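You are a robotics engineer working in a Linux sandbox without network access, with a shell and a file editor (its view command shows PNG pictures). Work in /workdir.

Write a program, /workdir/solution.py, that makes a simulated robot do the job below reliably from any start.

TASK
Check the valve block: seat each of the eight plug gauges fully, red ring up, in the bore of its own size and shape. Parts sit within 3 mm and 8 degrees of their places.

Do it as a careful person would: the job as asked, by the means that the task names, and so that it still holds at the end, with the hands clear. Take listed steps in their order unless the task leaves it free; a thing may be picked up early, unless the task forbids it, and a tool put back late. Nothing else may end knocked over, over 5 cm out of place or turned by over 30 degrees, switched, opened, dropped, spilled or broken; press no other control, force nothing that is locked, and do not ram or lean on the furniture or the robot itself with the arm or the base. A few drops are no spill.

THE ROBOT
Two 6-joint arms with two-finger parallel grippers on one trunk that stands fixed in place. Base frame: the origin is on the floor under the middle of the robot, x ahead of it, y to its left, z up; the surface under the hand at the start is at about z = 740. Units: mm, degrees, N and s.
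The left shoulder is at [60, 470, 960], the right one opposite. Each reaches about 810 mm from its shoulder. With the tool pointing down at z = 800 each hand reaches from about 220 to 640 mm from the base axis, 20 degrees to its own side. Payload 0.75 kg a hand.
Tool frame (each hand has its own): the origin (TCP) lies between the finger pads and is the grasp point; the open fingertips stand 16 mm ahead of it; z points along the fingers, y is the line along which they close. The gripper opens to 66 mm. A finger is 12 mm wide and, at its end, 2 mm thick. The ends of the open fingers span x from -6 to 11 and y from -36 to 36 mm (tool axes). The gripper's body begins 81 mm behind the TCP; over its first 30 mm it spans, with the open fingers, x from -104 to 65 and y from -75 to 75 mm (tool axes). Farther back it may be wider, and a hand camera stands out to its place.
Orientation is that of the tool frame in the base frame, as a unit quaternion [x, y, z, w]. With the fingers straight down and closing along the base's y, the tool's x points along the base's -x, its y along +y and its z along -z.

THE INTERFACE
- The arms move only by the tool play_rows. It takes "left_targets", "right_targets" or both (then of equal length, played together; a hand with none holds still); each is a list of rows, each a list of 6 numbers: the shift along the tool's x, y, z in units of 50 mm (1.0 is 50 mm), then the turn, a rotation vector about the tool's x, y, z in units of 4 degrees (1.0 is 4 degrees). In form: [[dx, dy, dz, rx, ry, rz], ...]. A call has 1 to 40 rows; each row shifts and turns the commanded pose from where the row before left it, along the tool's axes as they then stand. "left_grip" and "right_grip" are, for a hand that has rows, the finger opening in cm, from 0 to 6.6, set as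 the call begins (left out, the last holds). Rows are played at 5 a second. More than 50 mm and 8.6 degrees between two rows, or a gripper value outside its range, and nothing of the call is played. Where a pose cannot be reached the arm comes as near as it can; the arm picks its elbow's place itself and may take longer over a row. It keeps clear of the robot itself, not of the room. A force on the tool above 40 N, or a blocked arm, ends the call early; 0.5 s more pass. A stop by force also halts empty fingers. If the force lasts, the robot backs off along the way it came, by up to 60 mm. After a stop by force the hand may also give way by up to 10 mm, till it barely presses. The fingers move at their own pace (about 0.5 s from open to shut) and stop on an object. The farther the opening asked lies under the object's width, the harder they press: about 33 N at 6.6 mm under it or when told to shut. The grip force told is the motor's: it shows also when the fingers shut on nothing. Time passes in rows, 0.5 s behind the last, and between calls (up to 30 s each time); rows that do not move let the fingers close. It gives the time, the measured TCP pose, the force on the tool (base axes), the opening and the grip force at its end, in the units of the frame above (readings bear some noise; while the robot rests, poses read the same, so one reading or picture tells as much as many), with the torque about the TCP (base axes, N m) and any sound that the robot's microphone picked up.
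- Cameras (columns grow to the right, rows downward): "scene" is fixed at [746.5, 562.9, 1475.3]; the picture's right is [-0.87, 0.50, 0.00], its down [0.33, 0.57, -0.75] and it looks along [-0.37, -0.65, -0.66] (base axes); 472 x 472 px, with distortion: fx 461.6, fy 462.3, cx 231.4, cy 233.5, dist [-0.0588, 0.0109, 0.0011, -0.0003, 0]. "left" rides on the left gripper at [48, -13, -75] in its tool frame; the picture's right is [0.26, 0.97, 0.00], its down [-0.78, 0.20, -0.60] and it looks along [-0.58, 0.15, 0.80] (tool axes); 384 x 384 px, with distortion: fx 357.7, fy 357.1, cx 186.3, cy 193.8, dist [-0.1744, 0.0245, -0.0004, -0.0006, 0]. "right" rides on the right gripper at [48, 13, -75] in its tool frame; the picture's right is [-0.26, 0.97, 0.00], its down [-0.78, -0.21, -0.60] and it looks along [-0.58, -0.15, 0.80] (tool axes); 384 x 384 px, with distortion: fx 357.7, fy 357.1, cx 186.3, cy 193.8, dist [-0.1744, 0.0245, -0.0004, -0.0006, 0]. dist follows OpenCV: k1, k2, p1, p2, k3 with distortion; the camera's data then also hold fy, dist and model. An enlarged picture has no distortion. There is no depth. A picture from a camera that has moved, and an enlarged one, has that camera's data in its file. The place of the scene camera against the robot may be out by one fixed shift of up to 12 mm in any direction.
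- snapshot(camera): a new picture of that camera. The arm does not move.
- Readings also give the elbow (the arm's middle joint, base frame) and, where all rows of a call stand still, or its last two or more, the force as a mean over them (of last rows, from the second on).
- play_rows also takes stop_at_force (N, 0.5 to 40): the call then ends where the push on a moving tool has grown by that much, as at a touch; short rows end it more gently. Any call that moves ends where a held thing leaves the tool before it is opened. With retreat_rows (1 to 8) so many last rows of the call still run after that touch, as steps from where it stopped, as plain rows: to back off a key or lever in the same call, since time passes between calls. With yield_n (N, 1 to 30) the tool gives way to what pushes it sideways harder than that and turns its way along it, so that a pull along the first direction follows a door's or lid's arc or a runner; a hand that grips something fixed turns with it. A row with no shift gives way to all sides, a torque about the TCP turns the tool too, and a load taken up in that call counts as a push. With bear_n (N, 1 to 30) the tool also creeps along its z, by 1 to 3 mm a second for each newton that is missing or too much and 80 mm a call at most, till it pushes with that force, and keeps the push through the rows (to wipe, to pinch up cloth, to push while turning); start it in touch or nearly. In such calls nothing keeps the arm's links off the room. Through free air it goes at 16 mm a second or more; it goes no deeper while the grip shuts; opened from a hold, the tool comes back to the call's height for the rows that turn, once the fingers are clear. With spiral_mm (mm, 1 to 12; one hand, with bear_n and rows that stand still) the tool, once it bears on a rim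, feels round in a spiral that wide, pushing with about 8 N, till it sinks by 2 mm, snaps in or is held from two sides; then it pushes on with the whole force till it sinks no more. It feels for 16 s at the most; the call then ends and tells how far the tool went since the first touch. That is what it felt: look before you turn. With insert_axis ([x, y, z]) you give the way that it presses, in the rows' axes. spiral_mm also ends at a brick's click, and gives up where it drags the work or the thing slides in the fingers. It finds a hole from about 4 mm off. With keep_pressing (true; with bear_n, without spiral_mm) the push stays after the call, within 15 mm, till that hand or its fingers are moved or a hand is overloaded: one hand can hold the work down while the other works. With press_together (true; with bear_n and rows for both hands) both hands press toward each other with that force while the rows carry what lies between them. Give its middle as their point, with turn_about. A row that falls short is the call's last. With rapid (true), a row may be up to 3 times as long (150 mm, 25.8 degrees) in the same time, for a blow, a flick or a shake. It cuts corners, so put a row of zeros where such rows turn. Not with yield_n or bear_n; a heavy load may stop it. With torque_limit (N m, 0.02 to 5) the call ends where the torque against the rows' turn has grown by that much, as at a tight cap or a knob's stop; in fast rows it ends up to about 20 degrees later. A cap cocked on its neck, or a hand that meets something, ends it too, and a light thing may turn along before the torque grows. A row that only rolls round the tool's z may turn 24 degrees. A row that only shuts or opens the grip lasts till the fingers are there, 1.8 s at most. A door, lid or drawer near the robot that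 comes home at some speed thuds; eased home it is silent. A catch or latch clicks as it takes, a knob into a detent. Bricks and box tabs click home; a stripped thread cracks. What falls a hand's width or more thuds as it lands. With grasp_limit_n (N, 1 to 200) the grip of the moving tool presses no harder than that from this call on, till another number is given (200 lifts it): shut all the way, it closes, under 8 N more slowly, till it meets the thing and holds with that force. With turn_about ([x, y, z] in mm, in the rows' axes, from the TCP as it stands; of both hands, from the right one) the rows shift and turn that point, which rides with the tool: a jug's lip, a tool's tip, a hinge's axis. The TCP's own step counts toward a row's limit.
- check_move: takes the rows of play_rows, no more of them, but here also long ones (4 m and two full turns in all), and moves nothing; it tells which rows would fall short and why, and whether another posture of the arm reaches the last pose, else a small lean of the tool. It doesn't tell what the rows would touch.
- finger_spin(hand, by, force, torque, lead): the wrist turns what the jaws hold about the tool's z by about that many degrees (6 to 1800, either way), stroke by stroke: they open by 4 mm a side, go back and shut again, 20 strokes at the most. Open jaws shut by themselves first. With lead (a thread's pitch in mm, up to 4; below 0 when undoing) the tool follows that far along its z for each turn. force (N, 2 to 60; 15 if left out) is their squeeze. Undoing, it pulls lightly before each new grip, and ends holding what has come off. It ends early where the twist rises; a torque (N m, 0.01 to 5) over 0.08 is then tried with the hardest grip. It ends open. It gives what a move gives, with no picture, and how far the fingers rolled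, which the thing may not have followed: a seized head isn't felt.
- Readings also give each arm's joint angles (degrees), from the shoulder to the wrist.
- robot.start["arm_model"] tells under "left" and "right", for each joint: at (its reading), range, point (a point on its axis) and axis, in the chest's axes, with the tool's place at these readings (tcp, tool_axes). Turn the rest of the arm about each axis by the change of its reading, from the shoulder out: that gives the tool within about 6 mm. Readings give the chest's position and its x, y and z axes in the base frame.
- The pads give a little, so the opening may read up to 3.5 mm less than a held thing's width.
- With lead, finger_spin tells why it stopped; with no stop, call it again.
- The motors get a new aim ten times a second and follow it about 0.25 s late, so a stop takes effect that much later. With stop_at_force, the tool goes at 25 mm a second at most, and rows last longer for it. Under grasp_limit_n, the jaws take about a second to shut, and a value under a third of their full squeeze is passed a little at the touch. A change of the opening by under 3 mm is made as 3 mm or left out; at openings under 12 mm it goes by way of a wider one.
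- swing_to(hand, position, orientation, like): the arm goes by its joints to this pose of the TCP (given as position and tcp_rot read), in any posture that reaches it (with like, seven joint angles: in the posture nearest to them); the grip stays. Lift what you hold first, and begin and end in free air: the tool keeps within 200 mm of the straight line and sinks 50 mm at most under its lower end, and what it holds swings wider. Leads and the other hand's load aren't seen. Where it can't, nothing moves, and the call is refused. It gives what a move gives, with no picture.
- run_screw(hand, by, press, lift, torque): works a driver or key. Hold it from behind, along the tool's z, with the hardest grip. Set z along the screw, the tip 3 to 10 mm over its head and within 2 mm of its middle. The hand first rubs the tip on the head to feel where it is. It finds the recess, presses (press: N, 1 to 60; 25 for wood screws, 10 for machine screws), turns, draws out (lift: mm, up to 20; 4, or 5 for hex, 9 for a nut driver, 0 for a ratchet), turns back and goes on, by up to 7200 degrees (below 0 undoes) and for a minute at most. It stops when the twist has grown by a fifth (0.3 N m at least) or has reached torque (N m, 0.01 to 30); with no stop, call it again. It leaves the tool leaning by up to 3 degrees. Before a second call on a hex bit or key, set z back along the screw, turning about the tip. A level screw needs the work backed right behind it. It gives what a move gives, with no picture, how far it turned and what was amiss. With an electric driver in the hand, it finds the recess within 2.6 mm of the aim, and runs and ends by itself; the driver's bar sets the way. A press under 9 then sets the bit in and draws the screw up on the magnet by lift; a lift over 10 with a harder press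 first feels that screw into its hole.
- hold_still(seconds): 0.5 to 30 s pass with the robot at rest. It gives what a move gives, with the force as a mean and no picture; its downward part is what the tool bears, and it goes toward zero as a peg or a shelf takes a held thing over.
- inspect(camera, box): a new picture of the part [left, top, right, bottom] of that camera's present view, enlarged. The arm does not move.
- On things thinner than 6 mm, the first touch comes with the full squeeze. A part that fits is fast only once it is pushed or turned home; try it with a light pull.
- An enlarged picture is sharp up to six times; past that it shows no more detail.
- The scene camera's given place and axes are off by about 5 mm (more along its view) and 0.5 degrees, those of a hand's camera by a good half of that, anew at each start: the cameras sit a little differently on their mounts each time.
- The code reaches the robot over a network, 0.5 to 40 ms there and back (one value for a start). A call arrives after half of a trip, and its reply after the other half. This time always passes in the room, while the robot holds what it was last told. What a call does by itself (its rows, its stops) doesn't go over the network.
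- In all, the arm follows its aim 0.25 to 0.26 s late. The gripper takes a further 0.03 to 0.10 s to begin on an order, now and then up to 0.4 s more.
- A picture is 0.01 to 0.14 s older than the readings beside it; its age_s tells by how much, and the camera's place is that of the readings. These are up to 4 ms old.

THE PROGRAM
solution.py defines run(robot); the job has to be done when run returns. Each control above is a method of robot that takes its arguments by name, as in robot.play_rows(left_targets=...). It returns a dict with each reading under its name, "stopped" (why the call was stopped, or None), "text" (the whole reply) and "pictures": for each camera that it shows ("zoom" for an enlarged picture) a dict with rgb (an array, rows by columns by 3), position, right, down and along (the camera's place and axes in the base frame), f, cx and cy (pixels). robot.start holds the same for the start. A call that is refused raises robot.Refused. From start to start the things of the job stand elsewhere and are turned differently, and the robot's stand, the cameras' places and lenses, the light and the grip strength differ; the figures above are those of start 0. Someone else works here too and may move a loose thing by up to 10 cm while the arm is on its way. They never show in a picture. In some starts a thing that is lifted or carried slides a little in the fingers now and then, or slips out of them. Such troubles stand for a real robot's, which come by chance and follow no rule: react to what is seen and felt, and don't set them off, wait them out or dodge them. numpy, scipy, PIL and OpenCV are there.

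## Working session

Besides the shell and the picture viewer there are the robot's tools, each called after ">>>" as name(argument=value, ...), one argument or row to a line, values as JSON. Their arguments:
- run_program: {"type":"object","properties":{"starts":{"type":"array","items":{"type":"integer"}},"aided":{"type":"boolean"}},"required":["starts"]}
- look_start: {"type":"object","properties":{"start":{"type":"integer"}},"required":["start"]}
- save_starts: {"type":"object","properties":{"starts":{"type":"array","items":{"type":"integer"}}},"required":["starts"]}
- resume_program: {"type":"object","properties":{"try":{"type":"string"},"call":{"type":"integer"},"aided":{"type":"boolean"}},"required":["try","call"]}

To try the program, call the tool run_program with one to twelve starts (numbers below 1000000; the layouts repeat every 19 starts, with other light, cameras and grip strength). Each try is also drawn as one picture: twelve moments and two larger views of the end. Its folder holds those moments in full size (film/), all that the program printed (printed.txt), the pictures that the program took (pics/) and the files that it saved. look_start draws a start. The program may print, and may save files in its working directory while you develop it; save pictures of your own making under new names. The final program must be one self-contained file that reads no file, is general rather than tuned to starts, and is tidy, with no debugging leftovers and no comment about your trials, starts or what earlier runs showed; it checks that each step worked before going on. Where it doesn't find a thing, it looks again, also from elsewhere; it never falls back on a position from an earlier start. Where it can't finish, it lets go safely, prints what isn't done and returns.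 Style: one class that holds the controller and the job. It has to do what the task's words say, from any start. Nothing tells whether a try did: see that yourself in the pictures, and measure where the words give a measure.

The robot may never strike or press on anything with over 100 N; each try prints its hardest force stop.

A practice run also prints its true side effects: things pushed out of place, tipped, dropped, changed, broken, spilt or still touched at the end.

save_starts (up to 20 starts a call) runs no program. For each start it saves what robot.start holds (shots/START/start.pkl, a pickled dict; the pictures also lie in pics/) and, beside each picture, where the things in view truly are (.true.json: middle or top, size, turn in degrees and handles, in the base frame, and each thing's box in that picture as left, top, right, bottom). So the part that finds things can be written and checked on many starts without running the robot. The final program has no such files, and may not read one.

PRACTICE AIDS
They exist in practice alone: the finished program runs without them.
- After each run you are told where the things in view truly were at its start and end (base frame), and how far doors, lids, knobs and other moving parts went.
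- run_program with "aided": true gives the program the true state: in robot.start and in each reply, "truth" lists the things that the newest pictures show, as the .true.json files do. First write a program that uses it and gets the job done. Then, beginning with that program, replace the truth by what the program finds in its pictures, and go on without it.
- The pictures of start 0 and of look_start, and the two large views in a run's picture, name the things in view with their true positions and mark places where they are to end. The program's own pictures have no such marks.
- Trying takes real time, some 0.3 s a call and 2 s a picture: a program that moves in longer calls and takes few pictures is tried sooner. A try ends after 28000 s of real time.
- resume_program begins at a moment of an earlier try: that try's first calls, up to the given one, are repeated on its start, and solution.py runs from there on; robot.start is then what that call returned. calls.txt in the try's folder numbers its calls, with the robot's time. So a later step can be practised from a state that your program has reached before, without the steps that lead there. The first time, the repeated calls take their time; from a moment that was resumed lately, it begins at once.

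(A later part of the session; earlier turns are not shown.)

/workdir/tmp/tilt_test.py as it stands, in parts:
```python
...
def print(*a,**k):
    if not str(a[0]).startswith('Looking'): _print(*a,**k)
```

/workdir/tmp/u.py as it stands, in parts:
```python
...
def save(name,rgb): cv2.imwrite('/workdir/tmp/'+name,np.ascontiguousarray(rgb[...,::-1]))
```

>>> run_program(
  starts=[96,97,98,99,100,101,102,103,104,105],
)

```text
start 96: the program ran to its end; ended at 467 s after 557 calls; force stops 0; side effects: none; picture: runs/066_start96/film.png
truly, at the start (base frame, mm): square plug gauge middle [324.0, 149.0, 781.0], turned 176.0 degrees; small round plug gauge middle [363.0, -57.0, 781.0], turned -34.0 degrees; triangle plug gauge middle [522.0, 135.0, 781.0], turned -133.0 degrees; large round plug gauge middle [308.0, -77.0, 781.0], turned 4.0 degrees; medium round plug gauge middle [325.0, -229.0, 781.0], turned -98.0 degrees; flat plug gauge middle [632.0, -200.0, 781.0], turned -19.0 degrees; hexagon plug gauge middle [588.0, -128.0, 781.0], turned -162.0 degrees; half round plug gauge middle [323.0, -134.0, 781.0], turned 18.0 degrees; gauge holder middle [458.0, -267.0, 748.0], turned -90.0 degrees; valve block middle [448.0, -112.0, 753.0], turned -90.0 degrees; gauge holder middle [458.0, 43.0, 748.0], turned -90.0 degrees; brown mailer right inner wall middle [390.0, 270.0, 741.0], turned to 0.0 degrees (shut 90.0, open 0.0); brown mailer right front ear middle [314.0, 331.0, 741.0], turned to -0.0 degrees (shut 90.0, open 0.0); brown mailer right wall top middle [390.0, 297.0, 741.0], turned to 0.0 degrees (shut 90.0, open 0.0); brown mailer right outer wall middle [390.0, 325.0, 741.0], turned to -0.0 degrees (shut 90.0, open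 0.0); brown mailer right back ear middle [466.0, 331.0, 741.0], turned to 0.0 degrees (shut 90.0, open 0.0)
truly, at the end (base frame, mm): square plug gauge middle [471.0, -181.0, 789.0], turned -150.0 degrees; small round plug gauge middle [425.0, -135.0, 789.0], turned -117.0 degrees; triangle plug gauge middle [471.0, -43.0, 789.0], turned -170.0 degrees; large round plug gauge middle [425.0, -43.0, 789.0], turned 4.0 degrees; medium round plug gauge middle [471.0, -135.0, 789.0], turned -145.0 degrees; flat plug gauge middle [425.0, -89.0, 789.0], turned -35.0 degrees; hexagon plug gauge middle [425.0, -181.0, 789.0], turned -70.0 degrees; half round plug gauge middle [471.0, -89.0, 789.0], turned 55.0 degrees; brown mailer front wall middle [313.0, 438.0, 741.0], turned to 0.0 degrees (shut 90.0, open 0.0); brown mailer middle [390.0, 438.0, 741.0], turned -90.0 degrees; brown mailer back wall middle [467.0, 438.0, 741.0], turned to -0.0 degrees (shut 90.0, open 0.0); brown mailer right front ear middle [314.0, 331.0, 741.0], turned to -0.0 degrees (shut 90.0, open 0.0); brown mailer left lid wing middle [543.0, 533.0, 741.0], turned to 0.0 degrees (shut 90.0, open 0.0); brown mailer right outer wall middle [390.0, 325.0, 741.0], turned to -0.0 degrees (shut 90.0, open 0.0); brown mailer lid middle [542.0, 438.0, 741.0], turned to -0.0 degrees (shut 90.0, open 0.0); brown mailer right wall top middle [390.0, 297.0, 741.0], turned to 0.0 degrees (shut 90.0, open 0.0)
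truly, parts that move: brown mailer right inner wall turns from 90 (shut) to 0 (open) degrees: 0 at the start, 0 to 0 on the way, 0 at the end; brown mailer right front ear turns from 90 (shut) to 0 (open) degrees: -0 at the start, -0 to -0 on the way, -0 at the end; brown mailer right wall top turns from 90 (shut) to 0 (open) degrees: 0 at the start, 0 to 0 on the way, 0 at the end; brown mailer right outer wall turns from 90 (shut) to 0 (open) degrees: -0 at the start, -0 to -0 on the way, -0 at the end; brown mailer right back ear turns from 90 (shut) to 0 (open) degrees: 0 at the start, 0 to 0 on the way, 0 at the end; brown mailer front wall turns from 90 (shut) to 0 (open) degrees: 0 at the start, 0 to 0 on the way, 0 at the end; brown mailer back wall turns from 90 (shut) to 0 (open) degrees: -0 at the start, -0 to -0 on the way, -0 at the end; brown mailer left lid wing turns from 90 (shut) to 0 (open) degrees: 0 at the start, 0 to 0 on the way, 0 at the end
Looking again: the right arm was stopped: stopped in row 5 (right hand): the held thing left the tool; the commanded pose is now the measured one
Looking again: the gauge has left the fingers
All eight gauges are seated.

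start 97: the program ran to its end; ended at 516 s after 566 calls; force stops 0; side effects: none; picture: runs/066_start97/film.png
truly, at the start (base frame, mm): square plug gauge middle [359.0, 18.0, 781.0], turned 136.0 degrees; small round plug gauge middle [433.0, 222.0, 781.0], turned -54.0 degrees; triangle plug gauge middle [314.0, 104.0, 781.0], turned 8.0 degrees; large round plug gauge middle [347.0, -78.0, 781.0], turned 60.0 degrees; medium round plug gauge middle [599.0, -217.0, 781.0], turned -86.0 degrees; flat plug gauge middle [292.0, 11.0, 781.0], turned 73.0 degrees; hexagon plug gauge middle [599.0, -57.0, 781.0], turned 22.0 degrees; half round plug gauge middle [558.0, 13.0, 781.0], turned -43.0 degrees; gauge holder middle [458.0, 143.0, 748.0], turned -90.0 degrees; valve block middle [448.0, -12.0, 753.0], turned -90.0 degrees; gauge holder middle [458.0, -167.0, 748.0], turned -90.0 degrees; brown mailer right inner wall middle [390.0, 370.0, 741.0], turned to 0.0 degrees (shut 90.0, open 0.0); brown mailer right wall top middle [390.0, 397.0, 741.0], turned to 0.0 degrees (shut 90.0, open 0.0); gauge block case middle [553.0, 328.0, 752.0], turned -4.0 degrees; brown mailer right outer wall middle [390.0, 425.0, 741.0], turned to -0.0 degrees (shut 90.0, open 0.0); brown mailer right back ear middle [465.0, 431.0, 741.0], turned to 0.0 degrees (shut 90.0, open 0.0)
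truly, at the end (base frame, mm): square plug gauge middle [471.0, -81.0, 789.0], turned 120.0 degrees; small round plug gauge middle [425.0, -35.0, 789.0], turned 66.0 degrees; triangle plug gauge middle [471.0, 57.0, 789.0], turned 70.0 degrees; large round plug gauge middle [425.0, 57.0, 789.0], turned 74.0 degrees; medium round plug gauge middle [471.0, -35.0, 789.0], turned -63.0 degrees; flat plug gauge middle [425.0, 11.0, 789.0], turned 145.0 degrees; hexagon plug gauge middle [425.0, -81.0, 789.0], turned 50.0 degrees; half round plug gauge middle [471.0, 11.0, 789.0], turned 56.0 degrees; brown mailer right outer wall middle [390.0, 425.0, 741.0], turned to -0.0 degrees (shut 90.0, open 0.0); brown mailer right wall top middle [390.0, 397.0, 741.0], turned to 0.0 degrees (shut 90.0, open 0.0); brown mailer right back ear middle [465.0, 431.0, 741.0], turned to 0.0 degrees (shut 90.0, open 0.0); brown mailer right inner wall middle [390.0, 370.0, 741.0], turned to 0.0 degrees (shut 90.0, open 0.0); brown mailer lid middle [542.0, 538.0, 741.0], turned to -0.0 degrees (shut 90.0, open 0.0); brown mailer right lid wing middle [543.0, 444.0, 741.0], turned to 0.0 degrees (shut 90.0, open 0.0); brown mailer tuck flap middle [614.0, 538.0, 741.0], turned to -0.0 degrees (shut 90.0, open 0.0); gauge block case middle [553.0, 328.0, 752.0], turned -4.0 degrees
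truly, parts that move: brown mailer right inner wall turns from 90 (shut) to 0 (open) degrees: 0 at the start, 0 to 0 on the way, 0 at the end; brown mailer right wall top turns from 90 (shut) to 0 (open) degrees: 0 at the start, 0 to 0 on the way, 0 at the end; brown mailer right outer wall turns from 90 (shut) to 0 (open) degrees: -0 at the start, -0 to -0 on the way, -0 at the end; brown mailer right back ear turns from 90 (shut) to 0 (open) degrees: 0 at the start, 0 to 0 on the way, 0 at the end; brown mailer lid turns from 90 (shut) to 0 (open) degrees: -0 at the start, -0 to -0 on the way, -0 at the end; brown mailer right lid wing turns from 90 (shut) to 0 (open) degrees: 0 at the start, 0 to 0 on the way, 0 at the end; brown mailer tuck flap turns from 90 (shut) to 0 (open) degrees: -0 at the start, -0 to -0 on the way, -0 at the end; brown mailer right front ear turns from 90 (shut) to 0 (open) degrees: -0 at the start, -0 to -0 on the way, -0 at the end
All eight gauges are seated.

start 98: the program ran to its end; ended at 452 s after 460 calls; force stops 0; side effects: none; picture: runs/066_start98/film.png
truly, at the start (base frame, mm): square plug gauge middle [488.0, 127.0, 781.0], turned -151.0 degrees; small round plug gauge middle [649.0, -124.0, 781.0], turned -15.0 degrees; triangle plug gauge middle [301.0, -97.0, 781.0], turned -109.0 degrees; large round plug gauge middle [562.0, -164.0, 781.0], turned 12.0 degrees; medium round plug gauge middle [328.0, -327.0, 781.0], turned -97.0 degrees; flat plug gauge middle [502.0, -81.0, 781.0], turned -65.0 degrees; hexagon plug gauge middle [491.0, -335.0, 781.0], turned 52.0 degrees; half round plug gauge middle [511.0, -200.0, 781.0], turned -137.0 degrees; gauge holder middle [408.0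, 43.0, 748.0], turned -90.0 degrees; valve block middle [398.0, -112.0, 753.0], turned -90.0 degrees; brown mailer right inner wall middle [340.0, 270.0, 741.0], turned to 0.0 degrees (shut 90.0, open 0.0); gauge block case middle [503.0, 228.0, 752.0], turned -4.0 degrees; brown mailer right wall top middle [340.0, 297.0, 741.0], turned to 0.0 degrees (shut 90.0, open 0.0); gauge holder middle [408.0, -267.0, 748.0], turned -90.0 degrees; brown mailer right outer wall middle [340.0, 325.0, 741.0], turned to -0.0 degrees (shut 90.0, open 0.0); brown mailer right front ear middle [264.0, 330.0, 741.0], turned to -0.0 degrees (shut 90.0, open 0.0)
truly, at the end (base frame, mm): square plug gauge middle [421.0, -181.0, 789.0], turned 30.0 degrees; small round plug gauge middle [375.0, -135.0, 789.0], turned -51.0 degrees; triangle plug gauge middle [421.0, -43.0, 789.0], turned 70.0 degrees; large round plug gauge middle [375.0, -43.0, 789.0], turned 22.0 degrees; medium round plug gauge middle [421.0, -135.0, 789.0], turned 177.0 degrees; flat plug gauge middle [375.0, -89.0, 789.0], turned -34.0 degrees; hexagon plug gauge middle [375.0, -181.0, 789.0], turned 170.0 degrees; half round plug gauge middle [421.0, -89.0, 789.0], turned 55.0 degrees; brown mailer right front ear middle [264.0, 330.0, 741.0], turned to -0.0 degrees (shut 90.0, open 0.0); brown mailer right outer wall middle [340.0, 325.0, 741.0], turned to -0.0 degrees (shut 90.0, open 0.0); brown mailer right wall top middle [340.0, 297.0, 741.0], turned to 0.0 degrees (shut 90.0, open 0.0); brown mailer right inner wall middle [340.0, 270.0, 741.0], turned to 0.0 degrees (shut 90.0, open 0.0); gauge holder middle [408.0, -267.0, 748.0], turned -90.0 degrees
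truly, parts that move: brown mailer right inner wall turns from 90 (shut) to 0 (open) degrees: 0 at the start, 0 to 0 on the way, 0 at the end; brown mailer right wall top turns from 90 (shut) to 0 (open) degrees: 0 at the start, 0 to 0 on the way, 0 at the end; brown mailer right outer wall turns from 90 (shut) to 0 (open) degrees: -0 at the start, -0 to -0 on the way, -0 at the end; brown mailer right front ear turns from 90 (shut) to 0 (open) degrees: -0 at the start, -0 to -0 on the way, -0 at the end; brown mailer lid turns from 90 (shut) to 0 (open) degrees: -0 at the start, -0 to -0 on the way, -0 at the end; brown mailer right lid wing turns from 90 (shut) to 0 (open) degrees: 0 at the start, 0 to 0 on the way, 0 at the end; brown mailer front wall turns from 90 (shut) to 0 (open) degrees: 0 at the start, 0 to 0 on the way, 0 at the end; brown mailer back wall turns from 90 (shut) to 0 (open) degrees: -0 at the start, -0 to -0 on the way, -0 at the end
All eight gauges are seated.

start 99: the program ran to its end; ended at 417 s after 488 calls; force stops 0; side effects: none; picture: runs/066_start99/film.png
truly, at the start (base frame, mm): square plug gauge middle [357.0, 287.0, 781.0], turned -26.0 degrees; small round plug gauge middle [419.0, 268.0, 781.0], turned -18.0 degrees; triangle plug gauge middle [523.0, 55.0, 781.0], turned 15.0 degrees; large round plug gauge middle [292.0, 270.0, 781.0], turned -113.0 degrees; medium round plug gauge middle [339.0, -183.0, 781.0], turned 39.0 degrees; flat plug gauge middle [238.0, -29.0, 781.0], turned -138.0 degrees; hexagon plug gauge middle [524.0, -50.0, 781.0], turned -12.0 degrees; half round plug gauge middle [597.0, 91.0, 781.0], turned 102.0 degrees; gauge holder middle [408.0, 193.0, 748.0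], turned -90.0 degrees; valve block middle [398.0, 38.0, 753.0], turned -90.0 degrees; gauge holder middle [408.0, -117.0, 748.0], turned -90.0 degrees; gauge block case middle [503.0, 378.0, 752.0], turned -4.0 degrees; brown mailer right inner wall middle [340.0, 420.0, 741.0], turned to 0.0 degrees (shut 90.0, open 0.0); brown mailer right wall top middle [340.0, 447.0, 741.0], turned to 0.0 degrees (shut 90.0, open 0.0); brown mailer right outer wall middle [340.0, 475.0, 741.0], turned to -0.0 degrees (shut 90.0, open 0.0); brown mailer right back ear middle [416.0, 480.0, 741.0], turned to 0.0 degrees (shut 90.0, open 0.0)
truly, at the end (base frame, mm): square plug gauge middle [421.0, -31.0, 789.0], turned -60.0 degrees; small round plug gauge middle [375.0, 15.0, 789.0], turned -50.0 degrees; triangle plug gauge middle [421.0, 107.0, 789.0], turned -50.0 degrees; large round plug gauge middle [375.0, 107.0, 789.0], turned -117.0 degrees; medium round plug gauge middle [421.0, 15.0, 789.0], turned 60.0 degrees; flat plug gauge middle [375.0, 61.0, 789.0], turned -35.0 degrees; hexagon plug gauge middle [375.0, -31.0, 789.0], turned -10.0 degrees; half round plug gauge middle [421.0, 61.0, 789.0], turned 55.0 degrees; brown mailer front wall middle [263.0, 588.0, 741.0], turned to 0.0 degrees (shut 90.0, open 0.0); brown mailer middle [340.0, 588.0, 741.0], turned -90.0 degrees; brown mailer right front ear middle [264.0, 480.0, 741.0], turned to -0.0 degrees (shut 90.0, open 0.0); brown mailer right outer wall middle [340.0, 475.0, 741.0], turned to -0.0 degrees (shut 90.0, open 0.0); brown mailer back wall middle [417.0, 588.0, 741.0], turned to -0.0 degrees (shut 90.0, open 0.0); brown mailer right wall top middle [340.0, 447.0, 741.0], turned to 0.0 degrees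 (shut 90.0, open 0.0); brown mailer right back ear middle [416.0, 480.0, 741.0], turned to 0.0 degrees (shut 90.0, open 0.0); brown mailer right inner wall middle [340.0, 420.0, 741.0], turned to 0.0 degrees (shut 90.0, open 0.0)
truly, parts that move: brown mailer right inner wall turns from 90 (shut) to 0 (open) degrees: 0 at the start, 0 to 0 on the way, 0 at the end; brown mailer right wall top turns from 90 (shut) to 0 (open) degrees: 0 at the start, 0 to 0 on the way, 0 at the end; brown mailer right outer wall turns from 90 (shut) to 0 (open) degrees: -0 at the start, -0 to -0 on the way, -0 at the end; brown mailer right back ear turns from 90 (shut) to 0 (open) degrees: 0 at the start, 0 to 0 on the way, 0 at the end; brown mailer front wall turns from 90 (shut) to 0 (open) degrees: 0 at the start, 0 to 0 on the way, 0 at the end; brown mailer right front ear turns from 90 (shut) to 0 (open) degrees: -0 at the start, -0 to -0 on the way, -0 at the end; brown mailer back wall turns from 90 (shut) to 0 (open) degrees: -0 at the start, -0 to -0 on the way, -0 at the end; brown mailer right lid wing turns from 90 (shut) to 0 (open) degrees: 0 at the start, 0 to 0 on the way, 0 at the end
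All eight gauges are seated.

start 100: the program ran to its end; ended at 529 s after 513 calls; force stops 0; side effects: none; picture: runs/066_start100/film.png
truly, at the start (base frame, mm): square plug gauge middle [570.0, 81.0, 781.0], turned 32.0 degrees; small round plug gauge middle [311.0, -100.0, 781.0], turned -91.0 degrees; triangle plug gauge middle [319.0, 67.0, 781.0], turned -86.0 degrees; large round plug gauge middle [657.0, 10.0, 781.0], turned 13.0 degrees; medium round plug gauge middle [280.0, -141.0, 781.0], turned -168.0 degrees; flat plug gauge middle [628.0, -270.0, 781.0], turned -53.0 degrees; hexagon plug gauge middle [472.0, -377.0, 781.0], turned -11.0 degrees; half round plug gauge middle [557.0, -172.0, 781.0], turned -146.0 degrees; gauge holder middle [458.0, -317.0, 748.0], turned -90.0 degrees; valve block middle [448.0, -162.0, 753.0], turned -90.0 degrees; gauge holder middle [458.0, -7.0, 748.0], turned -90.0 degrees; brown mailer right inner wall middle [390.0, 220.0, 741.0], turned to 0.0 degrees (shut 90.0, open 0.0); brown mailer right wall top middle [390.0, 247.0, 741.0], turned to 0.0 degrees (shut 90.0, open 0.0); brown mailer right front ear middle [314.0, 280.0, 741.0], turned to -0.0 degrees (shut 90.0, open 0.0); brown mailer right outer wall middle [390.0, 275.0, 741.0], turned to -0.0 degrees (shut 90.0, open 0.0); gauge block case middle [553.0, 178.0, 752.0], turned -4.0 degrees
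truly, at the end (base frame, mm): square plug gauge middle [471.0, -231.0, 789.0], turned -59.0 degrees; small round plug gauge middle [425.0, -185.0, 789.0], turned 160.0 degrees; triangle plug gauge middle [471.0, -93.0, 789.0], turned -50.0 degrees; large round plug gauge middle [425.0, -93.0, 789.0], turned 132.0 degrees; medium round plug gauge middle [471.0, -185.0, 789.0], turned 174.0 degrees; flat plug gauge middle [425.0, -139.0, 789.0], turned -35.0 degrees; hexagon plug gauge middle [425.0, -231.0, 789.0], turned -10.0 degrees; half round plug gauge middle [471.0, -139.0, 789.0], turned 55.0 degrees; brown mailer front wall middle [313.0, 388.0, 741.0], turned to 0.0 degrees (shut 90.0, open 0.0); brown mailer middle [390.0, 388.0, 741.0], turned -90.0 degrees; brown mailer back wall middle [467.0, 388.0, 741.0], turned to -0.0 degrees (shut 90.0, open 0.0); brown mailer right front ear middle [314.0, 280.0, 741.0], turned to -0.0 degrees (shut 90.0, open 0.0); brown mailer right outer wall middle [390.0, 275.0, 741.0], turned to -0.0 degrees (shut 90.0, open 0.0); brown mailer lid middle [542.0, 388.0, 741.0], turned to -0.0 degrees (shut 90.0, open 0.0); gauge holder middle [458.0, -317.0, 748.0], turned -90.0 degrees; brown mailer right wall top middle [390.0, 247.0, 741.0], turned to 0.0 degrees (shut 90.0, open 0.0)
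truly, parts that move: brown mailer right inner wall turns from 90 (shut) to 0 (open) degrees: 0 at the start, 0 to 0 on the way, 0 at the end; brown mailer right wall top turns from 90 (shut) to 0 (open) degrees: 0 at the start, 0 to 0 on the way, 0 at the end; brown mailer right front ear turns from 90 (shut) to 0 (open) degrees: -0 at the start, -0 to -0 on the way, -0 at the end; brown mailer right outer wall turns from 90 (shut) to 0 (open) degrees: -0 at the start, -0 to -0 on the way, -0 at the end; brown mailer front wall turns from 90 (shut) to 0 (open) degrees: 0 at the start, 0 to 0 on the way, 0 at the end; brown mailer back wall turns from 90 (shut) to 0 (open) degrees: -0 at the start, -0 to -0 on the way, -0 at the end; brown mailer lid turns from 90 (shut) to 0 (open) degrees: -0 at the start, -0 to -0 on the way, -0 at the end; brown mailer right back ear turns from 90 (shut) to 0 (open) degrees: 0 at the start, 0 to 0 on the way, 0 at the end
All eight gauges are seated.

start 101: the program ran to its end; ended at 576 s after 684 calls; force stops 0; side effects: none; picture: runs/066_start101/film.png
truly, at the start (base frame, mm): square plug gauge middle [345.0, 117.0, 781.0], turned 77.0 degrees; small round plug gauge middle [584.0, 15.0, 781.0], turned -7.0 degrees; triangle plug gauge middle [388.0, 166.0, 781.0], turned 116.0 degrees; large round plug gauge middle [365.0, 60.0, 781.0], turned -157.0 degrees; medium round plug gauge middle [393.0, 4.0, 781.0], turned 92.0 degrees; flat plug gauge middle [701.0, -222.0, 781.0], turned 105.0 degrees; hexagon plug gauge middle [541.0, -280.0, 781.0], turned 58.0 degrees; half round plug gauge middle [643.0, -84.0, 781.0], turned 115.0 degrees; valve block middle [498.0, -62.0, 753.0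], turned -90.0 degrees; gauge holder middle [508.0, -217.0, 748.0], turned -90.0 degrees; gauge holder middle [508.0, 93.0, 748.0], turned -90.0 degrees; brown mailer right inner wall middle [440.0, 320.0, 741.0], turned to 0.0 degrees (shut 90.0, open 0.0); brown mailer right wall top middle [440.0, 347.0, 741.0], turned to 0.0 degrees (shut 90.0, open 0.0); brown mailer right front ear middle [364.0, 380.0, 741.0], turned to -0.0 degrees (shut 90.0, open 0.0); brown mailer right outer wall middle [440.0, 375.0, 741.0], turned to -0.0 degrees (shut 90.0, open 0.0); gauge block case middle [603.0, 278.0, 752.0], turned -4.0 degrees
truly, at the end (base frame, mm): square plug gauge middle [521.0, -131.0, 789.0], turned 30.0 degrees; small round plug gauge middle [475.0, -85.0, 789.0], turned -14.0 degrees; triangle plug gauge middle [521.0, 7.0, 789.0], turned -170.0 degrees; large round plug gauge middle [475.0, 7.0, 789.0], turned -153.0 degrees; medium round plug gauge middle [521.0, -85.0, 789.0], turned 74.0 degrees; flat plug gauge middle [475.0, -39.0, 789.0], turned 145.0 degrees; hexagon plug gauge middle [475.0, -131.0, 789.0], turned 110.0 degrees; half round plug gauge middle [521.0, -39.0, 789.0], turned 55.0 degrees; brown mailer front wall middle [363.0, 488.0, 741.0], turned to 0.0 degrees (shut 90.0, open 0.0); brown mailer middle [440.0, 488.0, 741.0], turned -90.0 degrees; brown mailer right front ear middle [364.0, 380.0, 741.0], turned to -0.0 degrees (shut 90.0, open 0.0); brown mailer right outer wall middle [440.0, 375.0, 741.0], turned to -0.0 degrees (shut 90.0, open 0.0); brown mailer back wall middle [517.0, 488.0, 741.0], turned to -0.0 degrees (shut 90.0, open 0.0); brown mailer right wall top middle [440.0, 347.0, 741.0], turned to 0.0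 degrees (shut 90.0, open 0.0); brown mailer right inner wall middle [440.0, 320.0, 741.0], turned to 0.0 degrees (shut 90.0, open 0.0); brown mailer right lid wing middle [594.0, 393.0, 741.0], turned to 0.0 degrees (shut 90.0, open 0.0)
truly, parts that move: brown mailer right inner wall turns from 90 (shut) to 0 (open) degrees: 0 at the start, 0 to 0 on the way, 0 at the end; brown mailer right wall top turns from 90 (shut) to 0 (open) degrees: 0 at the start, 0 to 0 on the way, 0 at the end; brown mailer right front ear turns from 90 (shut) to 0 (open) degrees: -0 at the start, -0 to -0 on the way, -0 at the end; brown mailer right outer wall turns from 90 (shut) to 0 (open) degrees: -0 at the start, -0 to -0 on the way, -0 at the end; brown mailer front wall turns from 90 (shut) to 0 (open) degrees: 0 at the start, 0 to 0 on the way, 0 at the end; brown mailer back wall turns from 90 (shut) to 0 (open) degrees: -0 at the start, -0 to -0 on the way, -0 at the end; brown mailer right lid wing turns from 90 (shut) to 0 (open) degrees: 0 at the start, 0 to 0 on the way, 0 at the end; brown mailer left outer wall turns from 90 (shut) to 0 (open) degrees: -0 at the start, -0 to -0 on the way, -0 at the end
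All eight gauges are seated.

start 102: the program ran to its end; ended at 516 s after 547 calls; force stops 0; side effects: none; picture: runs/066_start102/film.png
truly, at the start (base frame, mm): square plug gauge middle [474.0, 140.0, 781.0], turned 128.0 degrees; small round plug gauge middle [671.0, -17.0, 781.0], turned -18.0 degrees; triangle plug gauge middle [686.0, -180.0, 781.0], turned 45.0 degrees; large round plug gauge middle [373.0, 133.0, 781.0], turned 7.0 degrees; medium round plug gauge middle [585.0, -199.0, 781.0], turned 58.0 degrees; flat plug gauge middle [363.0, -42.0, 781.0], turned -120.0 degrees; hexagon plug gauge middle [352.0, -228.0, 781.0], turned 92.0 degrees; half round plug gauge middle [361.0, -161.0, 781.0], turned 123.0 degrees; gauge holder middle [508.0, -267.0, 748.0], turned -90.0 degrees; valve block middle [498.0, -112.0, 753.0], turned -90.0 degrees; gauge holder middle [508.0, 43.0, 748.0], turned -90.0 degrees; brown mailer right inner wall middle [440.0, 270.0, 741.0], turned to 0.0 degrees (shut 90.0, open 0.0)
truly, at the end (base frame, mm): square plug gauge middle [521.0, -181.0, 789.0], turned 120.0 degrees; small round plug gauge middle [475.0, -135.0, 789.0], turned 80.0 degrees; triangle plug gauge middle [521.0, -43.0, 789.0], turned 70.0 degrees; large round plug gauge middle [475.0, -43.0, 789.0], turned 4.0 degrees; medium round plug gauge middle [521.0, -135.0, 789.0], turned 67.0 degrees; flat plug gauge middle [475.0, -89.0, 789.0], turned 145.0 degrees; hexagon plug gauge middle [475.0, -181.0, 789.0], turned 50.0 degrees; half round plug gauge middle [521.0, -89.0, 789.0], turned 55.0 degrees; brown mailer left front ear middle [364.0, 546.0, 741.0], turned to -0.0 degrees (shut 90.0, open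 0.0); brown mailer left wall top middle [440.0, 579.0, 741.0], turned to 0.0 degrees (shut 90.0, open 0.0); brown mailer left outer wall middle [440.0, 551.0, 741.0], turned to -0.0 degrees (shut 90.0, open 0.0); brown mailer left inner wall middle [440.0, 606.0, 741.0], turned to 0.0 degrees (shut 90.0, open 0.0); brown mailer front wall middle [363.0, 438.0, 741.0], turned to 0.0 degrees (shut 90.0, open 0.0); brown mailer middle [440.0, 438.0, 741.0], turned -90.0 degrees; brown mailer left back ear middle [516.0, 546.0, 741.0], turned to 0.0 degrees (shut 90.0, open 0.0); brown mailer right front ear middle [364.0, 330.0, 741.0], turned to -0.0 degrees (shut 90.0, open 0.0)
truly, parts that move: brown mailer right inner wall turns from 90 (shut) to 0 (open) degrees: 0 at the start, 0 to 0 on the way, 0 at the end; brown mailer left front ear turns from 90 (shut) to 0 (open) degrees: -0 at the start, -0 to -0 on the way, -0 at the end; brown mailer left wall top turns from 90 (shut) to 0 (open) degrees: 0 at the start, 0 to 0 on the way, 0 at the end; brown mailer left outer wall turns from 90 (shut) to 0 (open) degrees: -0 at the start, -0 to -0 on the way, -0 at the end; brown mailer left inner wall turns from 90 (shut) to 0 (open) degrees: 0 at the start, 0 to 0 on the way, 0 at the end; brown mailer front wall turns from 90 (shut) to 0 (open) degrees: 0 at the start, 0 to 0 on the way, 0 at the end; brown mailer left back ear turns from 90 (shut) to 0 (open) degrees: 0 at the start, 0 to 0 on the way, 0 at the end; brown mailer right front ear turns from 90 (shut) to 0 (open) degrees: -0 at the start, -0 to -0 on the way, -0 at the end
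All eight gauges are seated.

start 103: the program ran to its end; ended at 483 s after 521 calls; force stops 0; side effects: none; picture: runs/066_start103/film.png
truly, at the start (base frame, mm): square plug gauge middle [253.0, 36.0, 781.0], turned 41.0 degrees; small round plug gauge middle [629.0, 159.0, 781.0], turned -69.0 degrees; triangle plug gauge middle [425.0, 291.0, 781.0], turned -68.0 degrees; large round plug gauge middle [317.0, 134.0, 781.0], turned -165.0 degrees; medium round plug gauge middle [303.0, -163.0, 781.0], turned 61.0 degrees; flat plug gauge middle [629.0, 22.0, 781.0], turned -94.0 degrees; hexagon plug gauge middle [306.0, -38.0, 781.0], turned 158.0 degrees; half round plug gauge middle [557.0, -149.0, 781.0], turned 40.0 degrees; gauge holder middle [408.0, 193.0, 748.0], turned -90.0 degrees; valve block middle [398.0, 38.0, 753.0], turned -90.0 degrees; gauge holder middle [408.0, -117.0, 748.0], turned -90.0 degrees; brown mailer right inner wall middle [340.0, 420.0, 741.0], turned to 0.0 degrees (shut 90.0, open 0.0); gauge block case middle [503.0, 378.0, 752.0], turned -4.0 degrees; brown mailer right wall top middle [340.0, 447.0, 741.0], turned to 0.0 degrees (shut 90.0, open 0.0); brown mailer right outer wall middle [340.0, 475.0, 741.0], turned to -0.0 degrees (shut 90.0, open 0.0)
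truly, at the end (base frame, mm): square plug gauge middle [421.0, -31.0, 789.0], turned -60.0 degrees; small round plug gauge middle [375.0, 15.0, 789.0], turned -91.0 degrees; triangle plug gauge middle [421.0, 107.0, 789.0], turned -50.0 degrees; large round plug gauge middle [375.0, 107.0, 789.0], turned -154.0 degrees; medium round plug gauge middle [421.0, 15.0, 789.0], turned 65.0 degrees; flat plug gauge middle [375.0, 61.0, 789.0], turned -35.0 degrees; hexagon plug gauge middle [375.0, -31.0, 789.0], turned 170.0 degrees; half round plug gauge middle [421.0, 61.0, 789.0], turned 55.0 degrees
truly, parts that move: brown mailer right inner wall turns from 90 (shut) to 0 (open) degrees: 0 at the start, 0 to 0 on the way, 0 at the end; brown mailer right wall top turns from 90 (shut) to 0 (open) degrees: 0 at the start, 0 to 0 on the way, 0 at the end; brown mailer right outer wall turns from 90 (shut) to 0 (open) degrees: -0 at the start, -0 to -0 on the way, -0 at the end
All eight gauges are seated.

start 104: the program ran to its end; ended at 451 s after 451 calls; force stops 0; side effects: none; picture: runs/066_start104/film.png
truly, at the start (base frame, mm): square plug gauge middle [541.0, -179.0, 781.0], turned 133.0 degrees; small round plug gauge middle [332.0, -22.0, 781.0], turned -43.0 degrees; triangle plug gauge middle [523.0, 130.0, 781.0], turned 95.0 degrees; large round plug gauge middle [374.0, 125.0, 781.0], turned -53.0 degrees; medium round plug gauge middle [297.0, -199.0, 781.0], turned -117.0 degrees; flat plug gauge middle [318.0, -332.0, 781.0], turned 0.0 degrees; hexagon plug gauge middle [652.0, -128.0, 781.0], turned -112.0 degrees; half round plug gauge middle [325.0, -70.0, 781.0], turned 115.0 degrees; gauge holder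 middle [458.0, 43.0, 748.0], turned -90.0 degrees; valve block middle [448.0, -112.0, 753.0], turned -90.0 degrees; gauge holder middle [458.0, -267.0, 748.0], turned -90.0 degrees; brown mailer right inner wall middle [390.0, 270.0, 741.0], turned to 0.0 degrees (shut 90.0, open 0.0); brown mailer right wall top middle [390.0, 297.0, 741.0], turned to 0.0 degrees (shut 90.0, open 0.0); gauge block case middle [553.0, 228.0, 752.0], turned -4.0 degrees; brown mailer right outer wall middle [390.0, 325.0, 741.0], turned to -0.0 degrees (shut 90.0, open 0.0); brown mailer right front ear middle [314.0, 330.0, 741.0], turned to -0.0 degrees (shut 90.0, open 0.0)
truly, at the end (base frame, mm): square plug gauge middle [471.0, -181.0, 789.0], turned -150.0 degrees; small round plug gauge middle [425.0, -135.0, 789.0], turned -58.0 degrees; triangle plug gauge middle [471.0, -43.0, 789.0], turned 70.0 degrees; large round plug gauge middle [425.0, -43.0, 789.0], turned -66.0 degrees; medium round plug gauge middle [471.0, -135.0, 789.0], turned -122.0 degrees; flat plug gauge middle [425.0, -89.0, 789.0], turned 145.0 degrees; hexagon plug gauge middle [425.0, -181.0, 789.0], turned -71.0 degrees; half round plug gauge middle [471.0, -89.0, 789.0], turned 55.0 degrees; brown mailer front wall middle [313.0, 438.0, 741.0], turned to 0.0 degrees (shut 90.0, open 0.0); brown mailer middle [390.0, 438.0, 741.0], turned -90.0 degrees; brown mailer back wall middle [467.0, 438.0, 741.0], turned to -0.0 degrees (shut 90.0, open 0.0); brown mailer right front ear middle [314.0, 330.0, 741.0], turned to -0.0 degrees (shut 90.0, open 0.0); brown mailer right outer wall middle [390.0, 325.0, 741.0], turned to -0.0 degrees (shut 90.0, open 0.0); brown mailer lid middle [542.0, 438.0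, 741.0], turned to -0.0 degrees (shut 90.0, open 0.0); brown mailer right wall top middle [390.0, 297.0, 741.0], turned to 0.0 degrees (shut 90.0, open 0.0); brown mailer right back ear middle [466.0, 330.0, 741.0], turned to 0.0 degrees (shut 90.0, open 0.0)
truly, parts that move: brown mailer right inner wall turns from 90 (shut) to 0 (open) degrees: 0 at the start, 0 to 0 on the way, 0 at the end; brown mailer right wall top turns from 90 (shut) to 0 (open) degrees: 0 at the start, 0 to 0 on the way, 0 at the end; brown mailer right outer wall turns from 90 (shut) to 0 (open) degrees: -0 at the start, -0 to -0 on the way, -0 at the end; brown mailer right front ear turns from 90 (shut) to 0 (open) degrees: -0 at the start, -0 to -0 on the way, -0 at the end; brown mailer front wall turns from 90 (shut) to 0 (open) degrees: 0 at the start, 0 to 0 on the way, 0 at the end; brown mailer back wall turns from 90 (shut) to 0 (open) degrees: -0 at the start, -0 to -0 on the way, -0 at the end; brown mailer lid turns from 90 (shut) to 0 (open) degrees: -0 at the start, -0 to -0 on the way, -0 at the end; brown mailer right back ear turns from 90 (shut) to 0 (open) degrees: 0 at the start, 0 to 0 on the way, 0 at the end
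All eight gauges are seated.

start 105: the program ran to its end; ended at 497 s after 521 calls; force stops 0; side effects: none; picture: runs/066_start105/film.png
truly, at the start (base frame, mm): square plug gauge middle [464.0, 103.0, 781.0], turned 14.0 degrees; small round plug gauge middle [298.0, -111.0, 781.0], turned 150.0 degrees; triangle plug gauge middle [564.0, -160.0, 781.0], turned -151.0 degrees; large round plug gauge middle [308.0, -5.0, 781.0], turned -23.0 degrees; medium round plug gauge middle [395.0, -315.0, 781.0], turned 163.0 degrees; flat plug gauge middle [531.0, -75.0, 781.0], turned 76.0 degrees; hexagon plug gauge middle [346.0, -146.0, 781.0], turned 76.0 degrees; half round plug gauge middle [633.0, -289.0, 781.0], turned -164.0 degrees; gauge holder middle [458.0, 43.0, 748.0], turned -90.0 degrees; valve block middle [448.0, -112.0, 753.0], turned -90.0 degrees; brown mailer right inner wall middle [390.0, 270.0, 741.0], turned to 0.0 degrees (shut 90.0, open 0.0); gauge holder middle [458.0, -267.0, 748.0], turned -90.0 degrees; brown mailer right wall top middle [390.0, 297.0, 741.0], turned to 0.0 degrees (shut 90.0, open 0.0); gauge block case middle [553.0, 228.0, 752.0], turned -4.0 degrees; brown mailer right outer wall middle [390.0, 325.0, 741.0], turned to -0.0 degrees (shut 90.0, open 0.0); brown mailer right front ear middle [314.0, 330.0, 741.0], turned to -0.0 degrees (shut 90.0, open 0.0)
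truly, at the end (base frame, mm): square plug gauge middle [471.0, -181.0, 789.0], turned 30.0 degrees; small round plug gauge middle [425.0, -135.0, 789.0], turned 130.0 degrees; triangle plug gauge middle [471.0, -43.0, 789.0], turned -170.0 degrees; large round plug gauge middle [425.0, -43.0, 789.0], turned -22.0 degrees; medium round plug gauge middle [471.0, -135.0, 789.0], turned -162.0 degrees; flat plug gauge middle [425.0, -89.0, 789.0], turned 145.0 degrees; hexagon plug gauge middle [425.0, -181.0, 789.0], turned -70.0 degrees; half round plug gauge middle [471.0, -89.0, 789.0], turned 55.0 degrees; brown mailer left front ear middle [314.0, 546.0, 741.0], turned to -0.0 degrees (shut 90.0, open 0.0); brown mailer left wall top middle [390.0, 579.0, 741.0], turned to 0.0 degrees (shut 90.0, open 0.0); brown mailer left outer wall middle [390.0, 551.0, 741.0], turned to -0.0 degrees (shut 90.0, open 0.0); brown mailer left inner wall middle [390.0, 606.0, 741.0], turned to 0.0 degrees (shut 90.0, open 0.0); brown mailer front wall middle [313.0, 438.0, 741.0], turned to 0.0 degrees (shut 90.0, open 0.0); brown mailer middle [390.0, 438.0, 741.0], turned -90.0 degrees; brown mailer left back ear middle [466.0, 546.0, 741.0], turned to 0.0 degrees (shut 90.0, open 0.0); brown mailer back wall middle [467.0, 438.0, 741.0], turned to -0.0 degrees (shut 90.0, open 0.0)
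truly, parts that move: brown mailer right inner wall turns from 90 (shut) to 0 (open) degrees: 0 at the start, 0 to 0 on the way, 0 at the end; brown mailer right wall top turns from 90 (shut) to 0 (open) degrees: 0 at the start, 0 to 0 on the way, 0 at the end; brown mailer right outer wall turns from 90 (shut) to 0 (open) degrees: -0 at the start, -0 to -0 on the way, -0 at the end; brown mailer right front ear turns from 90 (shut) to 0 (open) degrees: -0 at the start, -0 to -0 on the way, -0 at the end; brown mailer left front ear turns from 90 (shut) to 0 (open) degrees: -0 at the start, -0 to -0 on the way, -0 at the end; brown mailer left wall top turns from 90 (shut) to 0 (open) degrees: 0 at the start, 0 to 0 on the way, 0 at the end; brown mailer left outer wall turns from 90 (shut) to 0 (open) degrees: -0 at the start, -0 to -0 on the way, -0 at the end; brown mailer left inner wall turns from 90 (shut) to 0 (open) degrees: 0 at the start, 0 to 0 on the way, 0 at the end
All eight gauges are seated.
```

```bash
cd /workdir; ls runs/066_start96 runs/066_start96/film; python3 - <<'E'
from PIL import Image
import glob
for f in sorted(glob.glob('runs/066_start96/film/*.png'))[-4:]: print(f, Image.open(f).size)
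print(Image.open('runs/066_start96/film.png').size)
E
```

```text
runs/066_start96:
calls.txt
film
film.png
pics
printed.txt
solution.py

runs/066_start96/film:
00_0s.png
01_34s.png
02_59s.png
03_82s.png
04_107s.png
05_136s.png
06_160s.png
07_202s.png
08_252s.png
09_313s.png
10_389s.png
11_467s.png
runs/066_start96/film/08_252s.png (640, 400)
runs/066_start96/film/09_313s.png (640, 400)
runs/066_start96/film/10_389s.png (640, 400)
runs/066_start96/film/11_467s.png (640, 400)
(1280, 1000)
```

View /workdir/runs/066_start96/film.png

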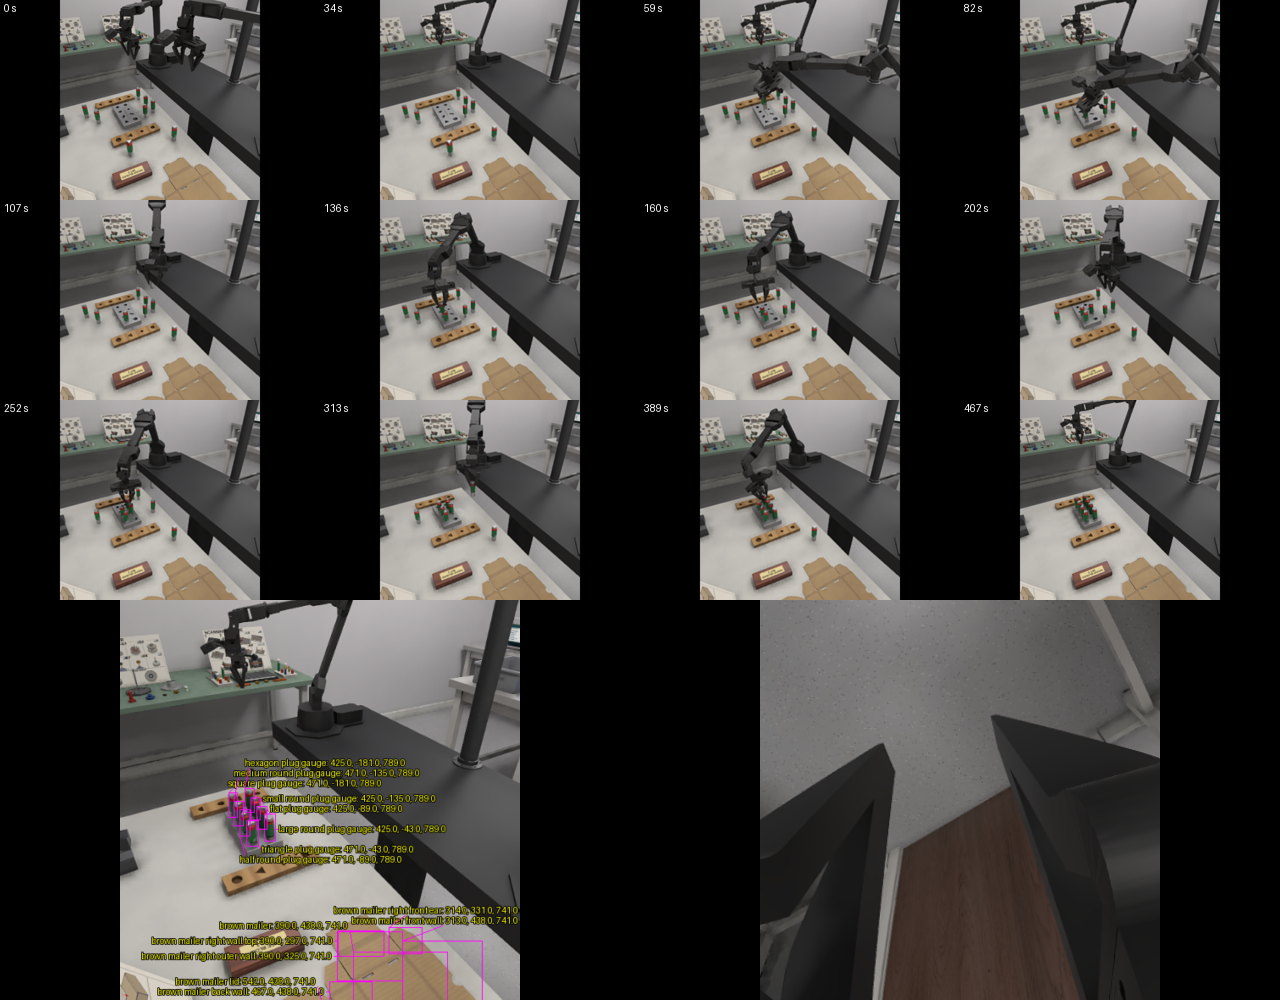

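```bash
cd /workdir; cat > tmp/ends.py <<'E'
import sys,glob,numpy as np,cv2
from PIL import Image,ImageDraw
fs=sorted((f for r in sys.argv[1:] for f in glob.glob(f'/workdir/runs/{r}_start*/film/11_*.png')),key=lambda f:int(f.split('start')[1].split('/')[0]))
W=300; out=Image.new('RGB',(5*W,((len(fs)+4)//5)*W))
for i,f in enumerate(fs):
    im=Image.open(f).convert('RGB'); a=np.array(im).astype(float)
    red=((a[...,0]>1.6*a[...,1])&(a[...,0]>1.6*a[...,2])&(a[...,0]>70)).astype(np.float32)
    gr=((a[...,1]>1.45*a[...,0])&(a[...,1]>1.15*a[...,2])&(a[...,1]>40)).astype(np.float32)
    s=cv2.blur(red,(40,40))*cv2.blur(gr,(40,40)); s[:120]=0
    y,x=np.unravel_index(s.argmax(),s.shape)
    c=im.crop((x-45,y-40,x+45,y+50)).resize((W,W),Image.LANCZOS); ImageDraw.Draw(c).text((4,4),f.split('/')[3],fill='yellow')
    out.paste(c,((i%5)*W,(i//5)*W))
out.save('/workdir/tmp/ends.png')
E
python3 tmp/ends.py 066
```

```text
(no output)
```

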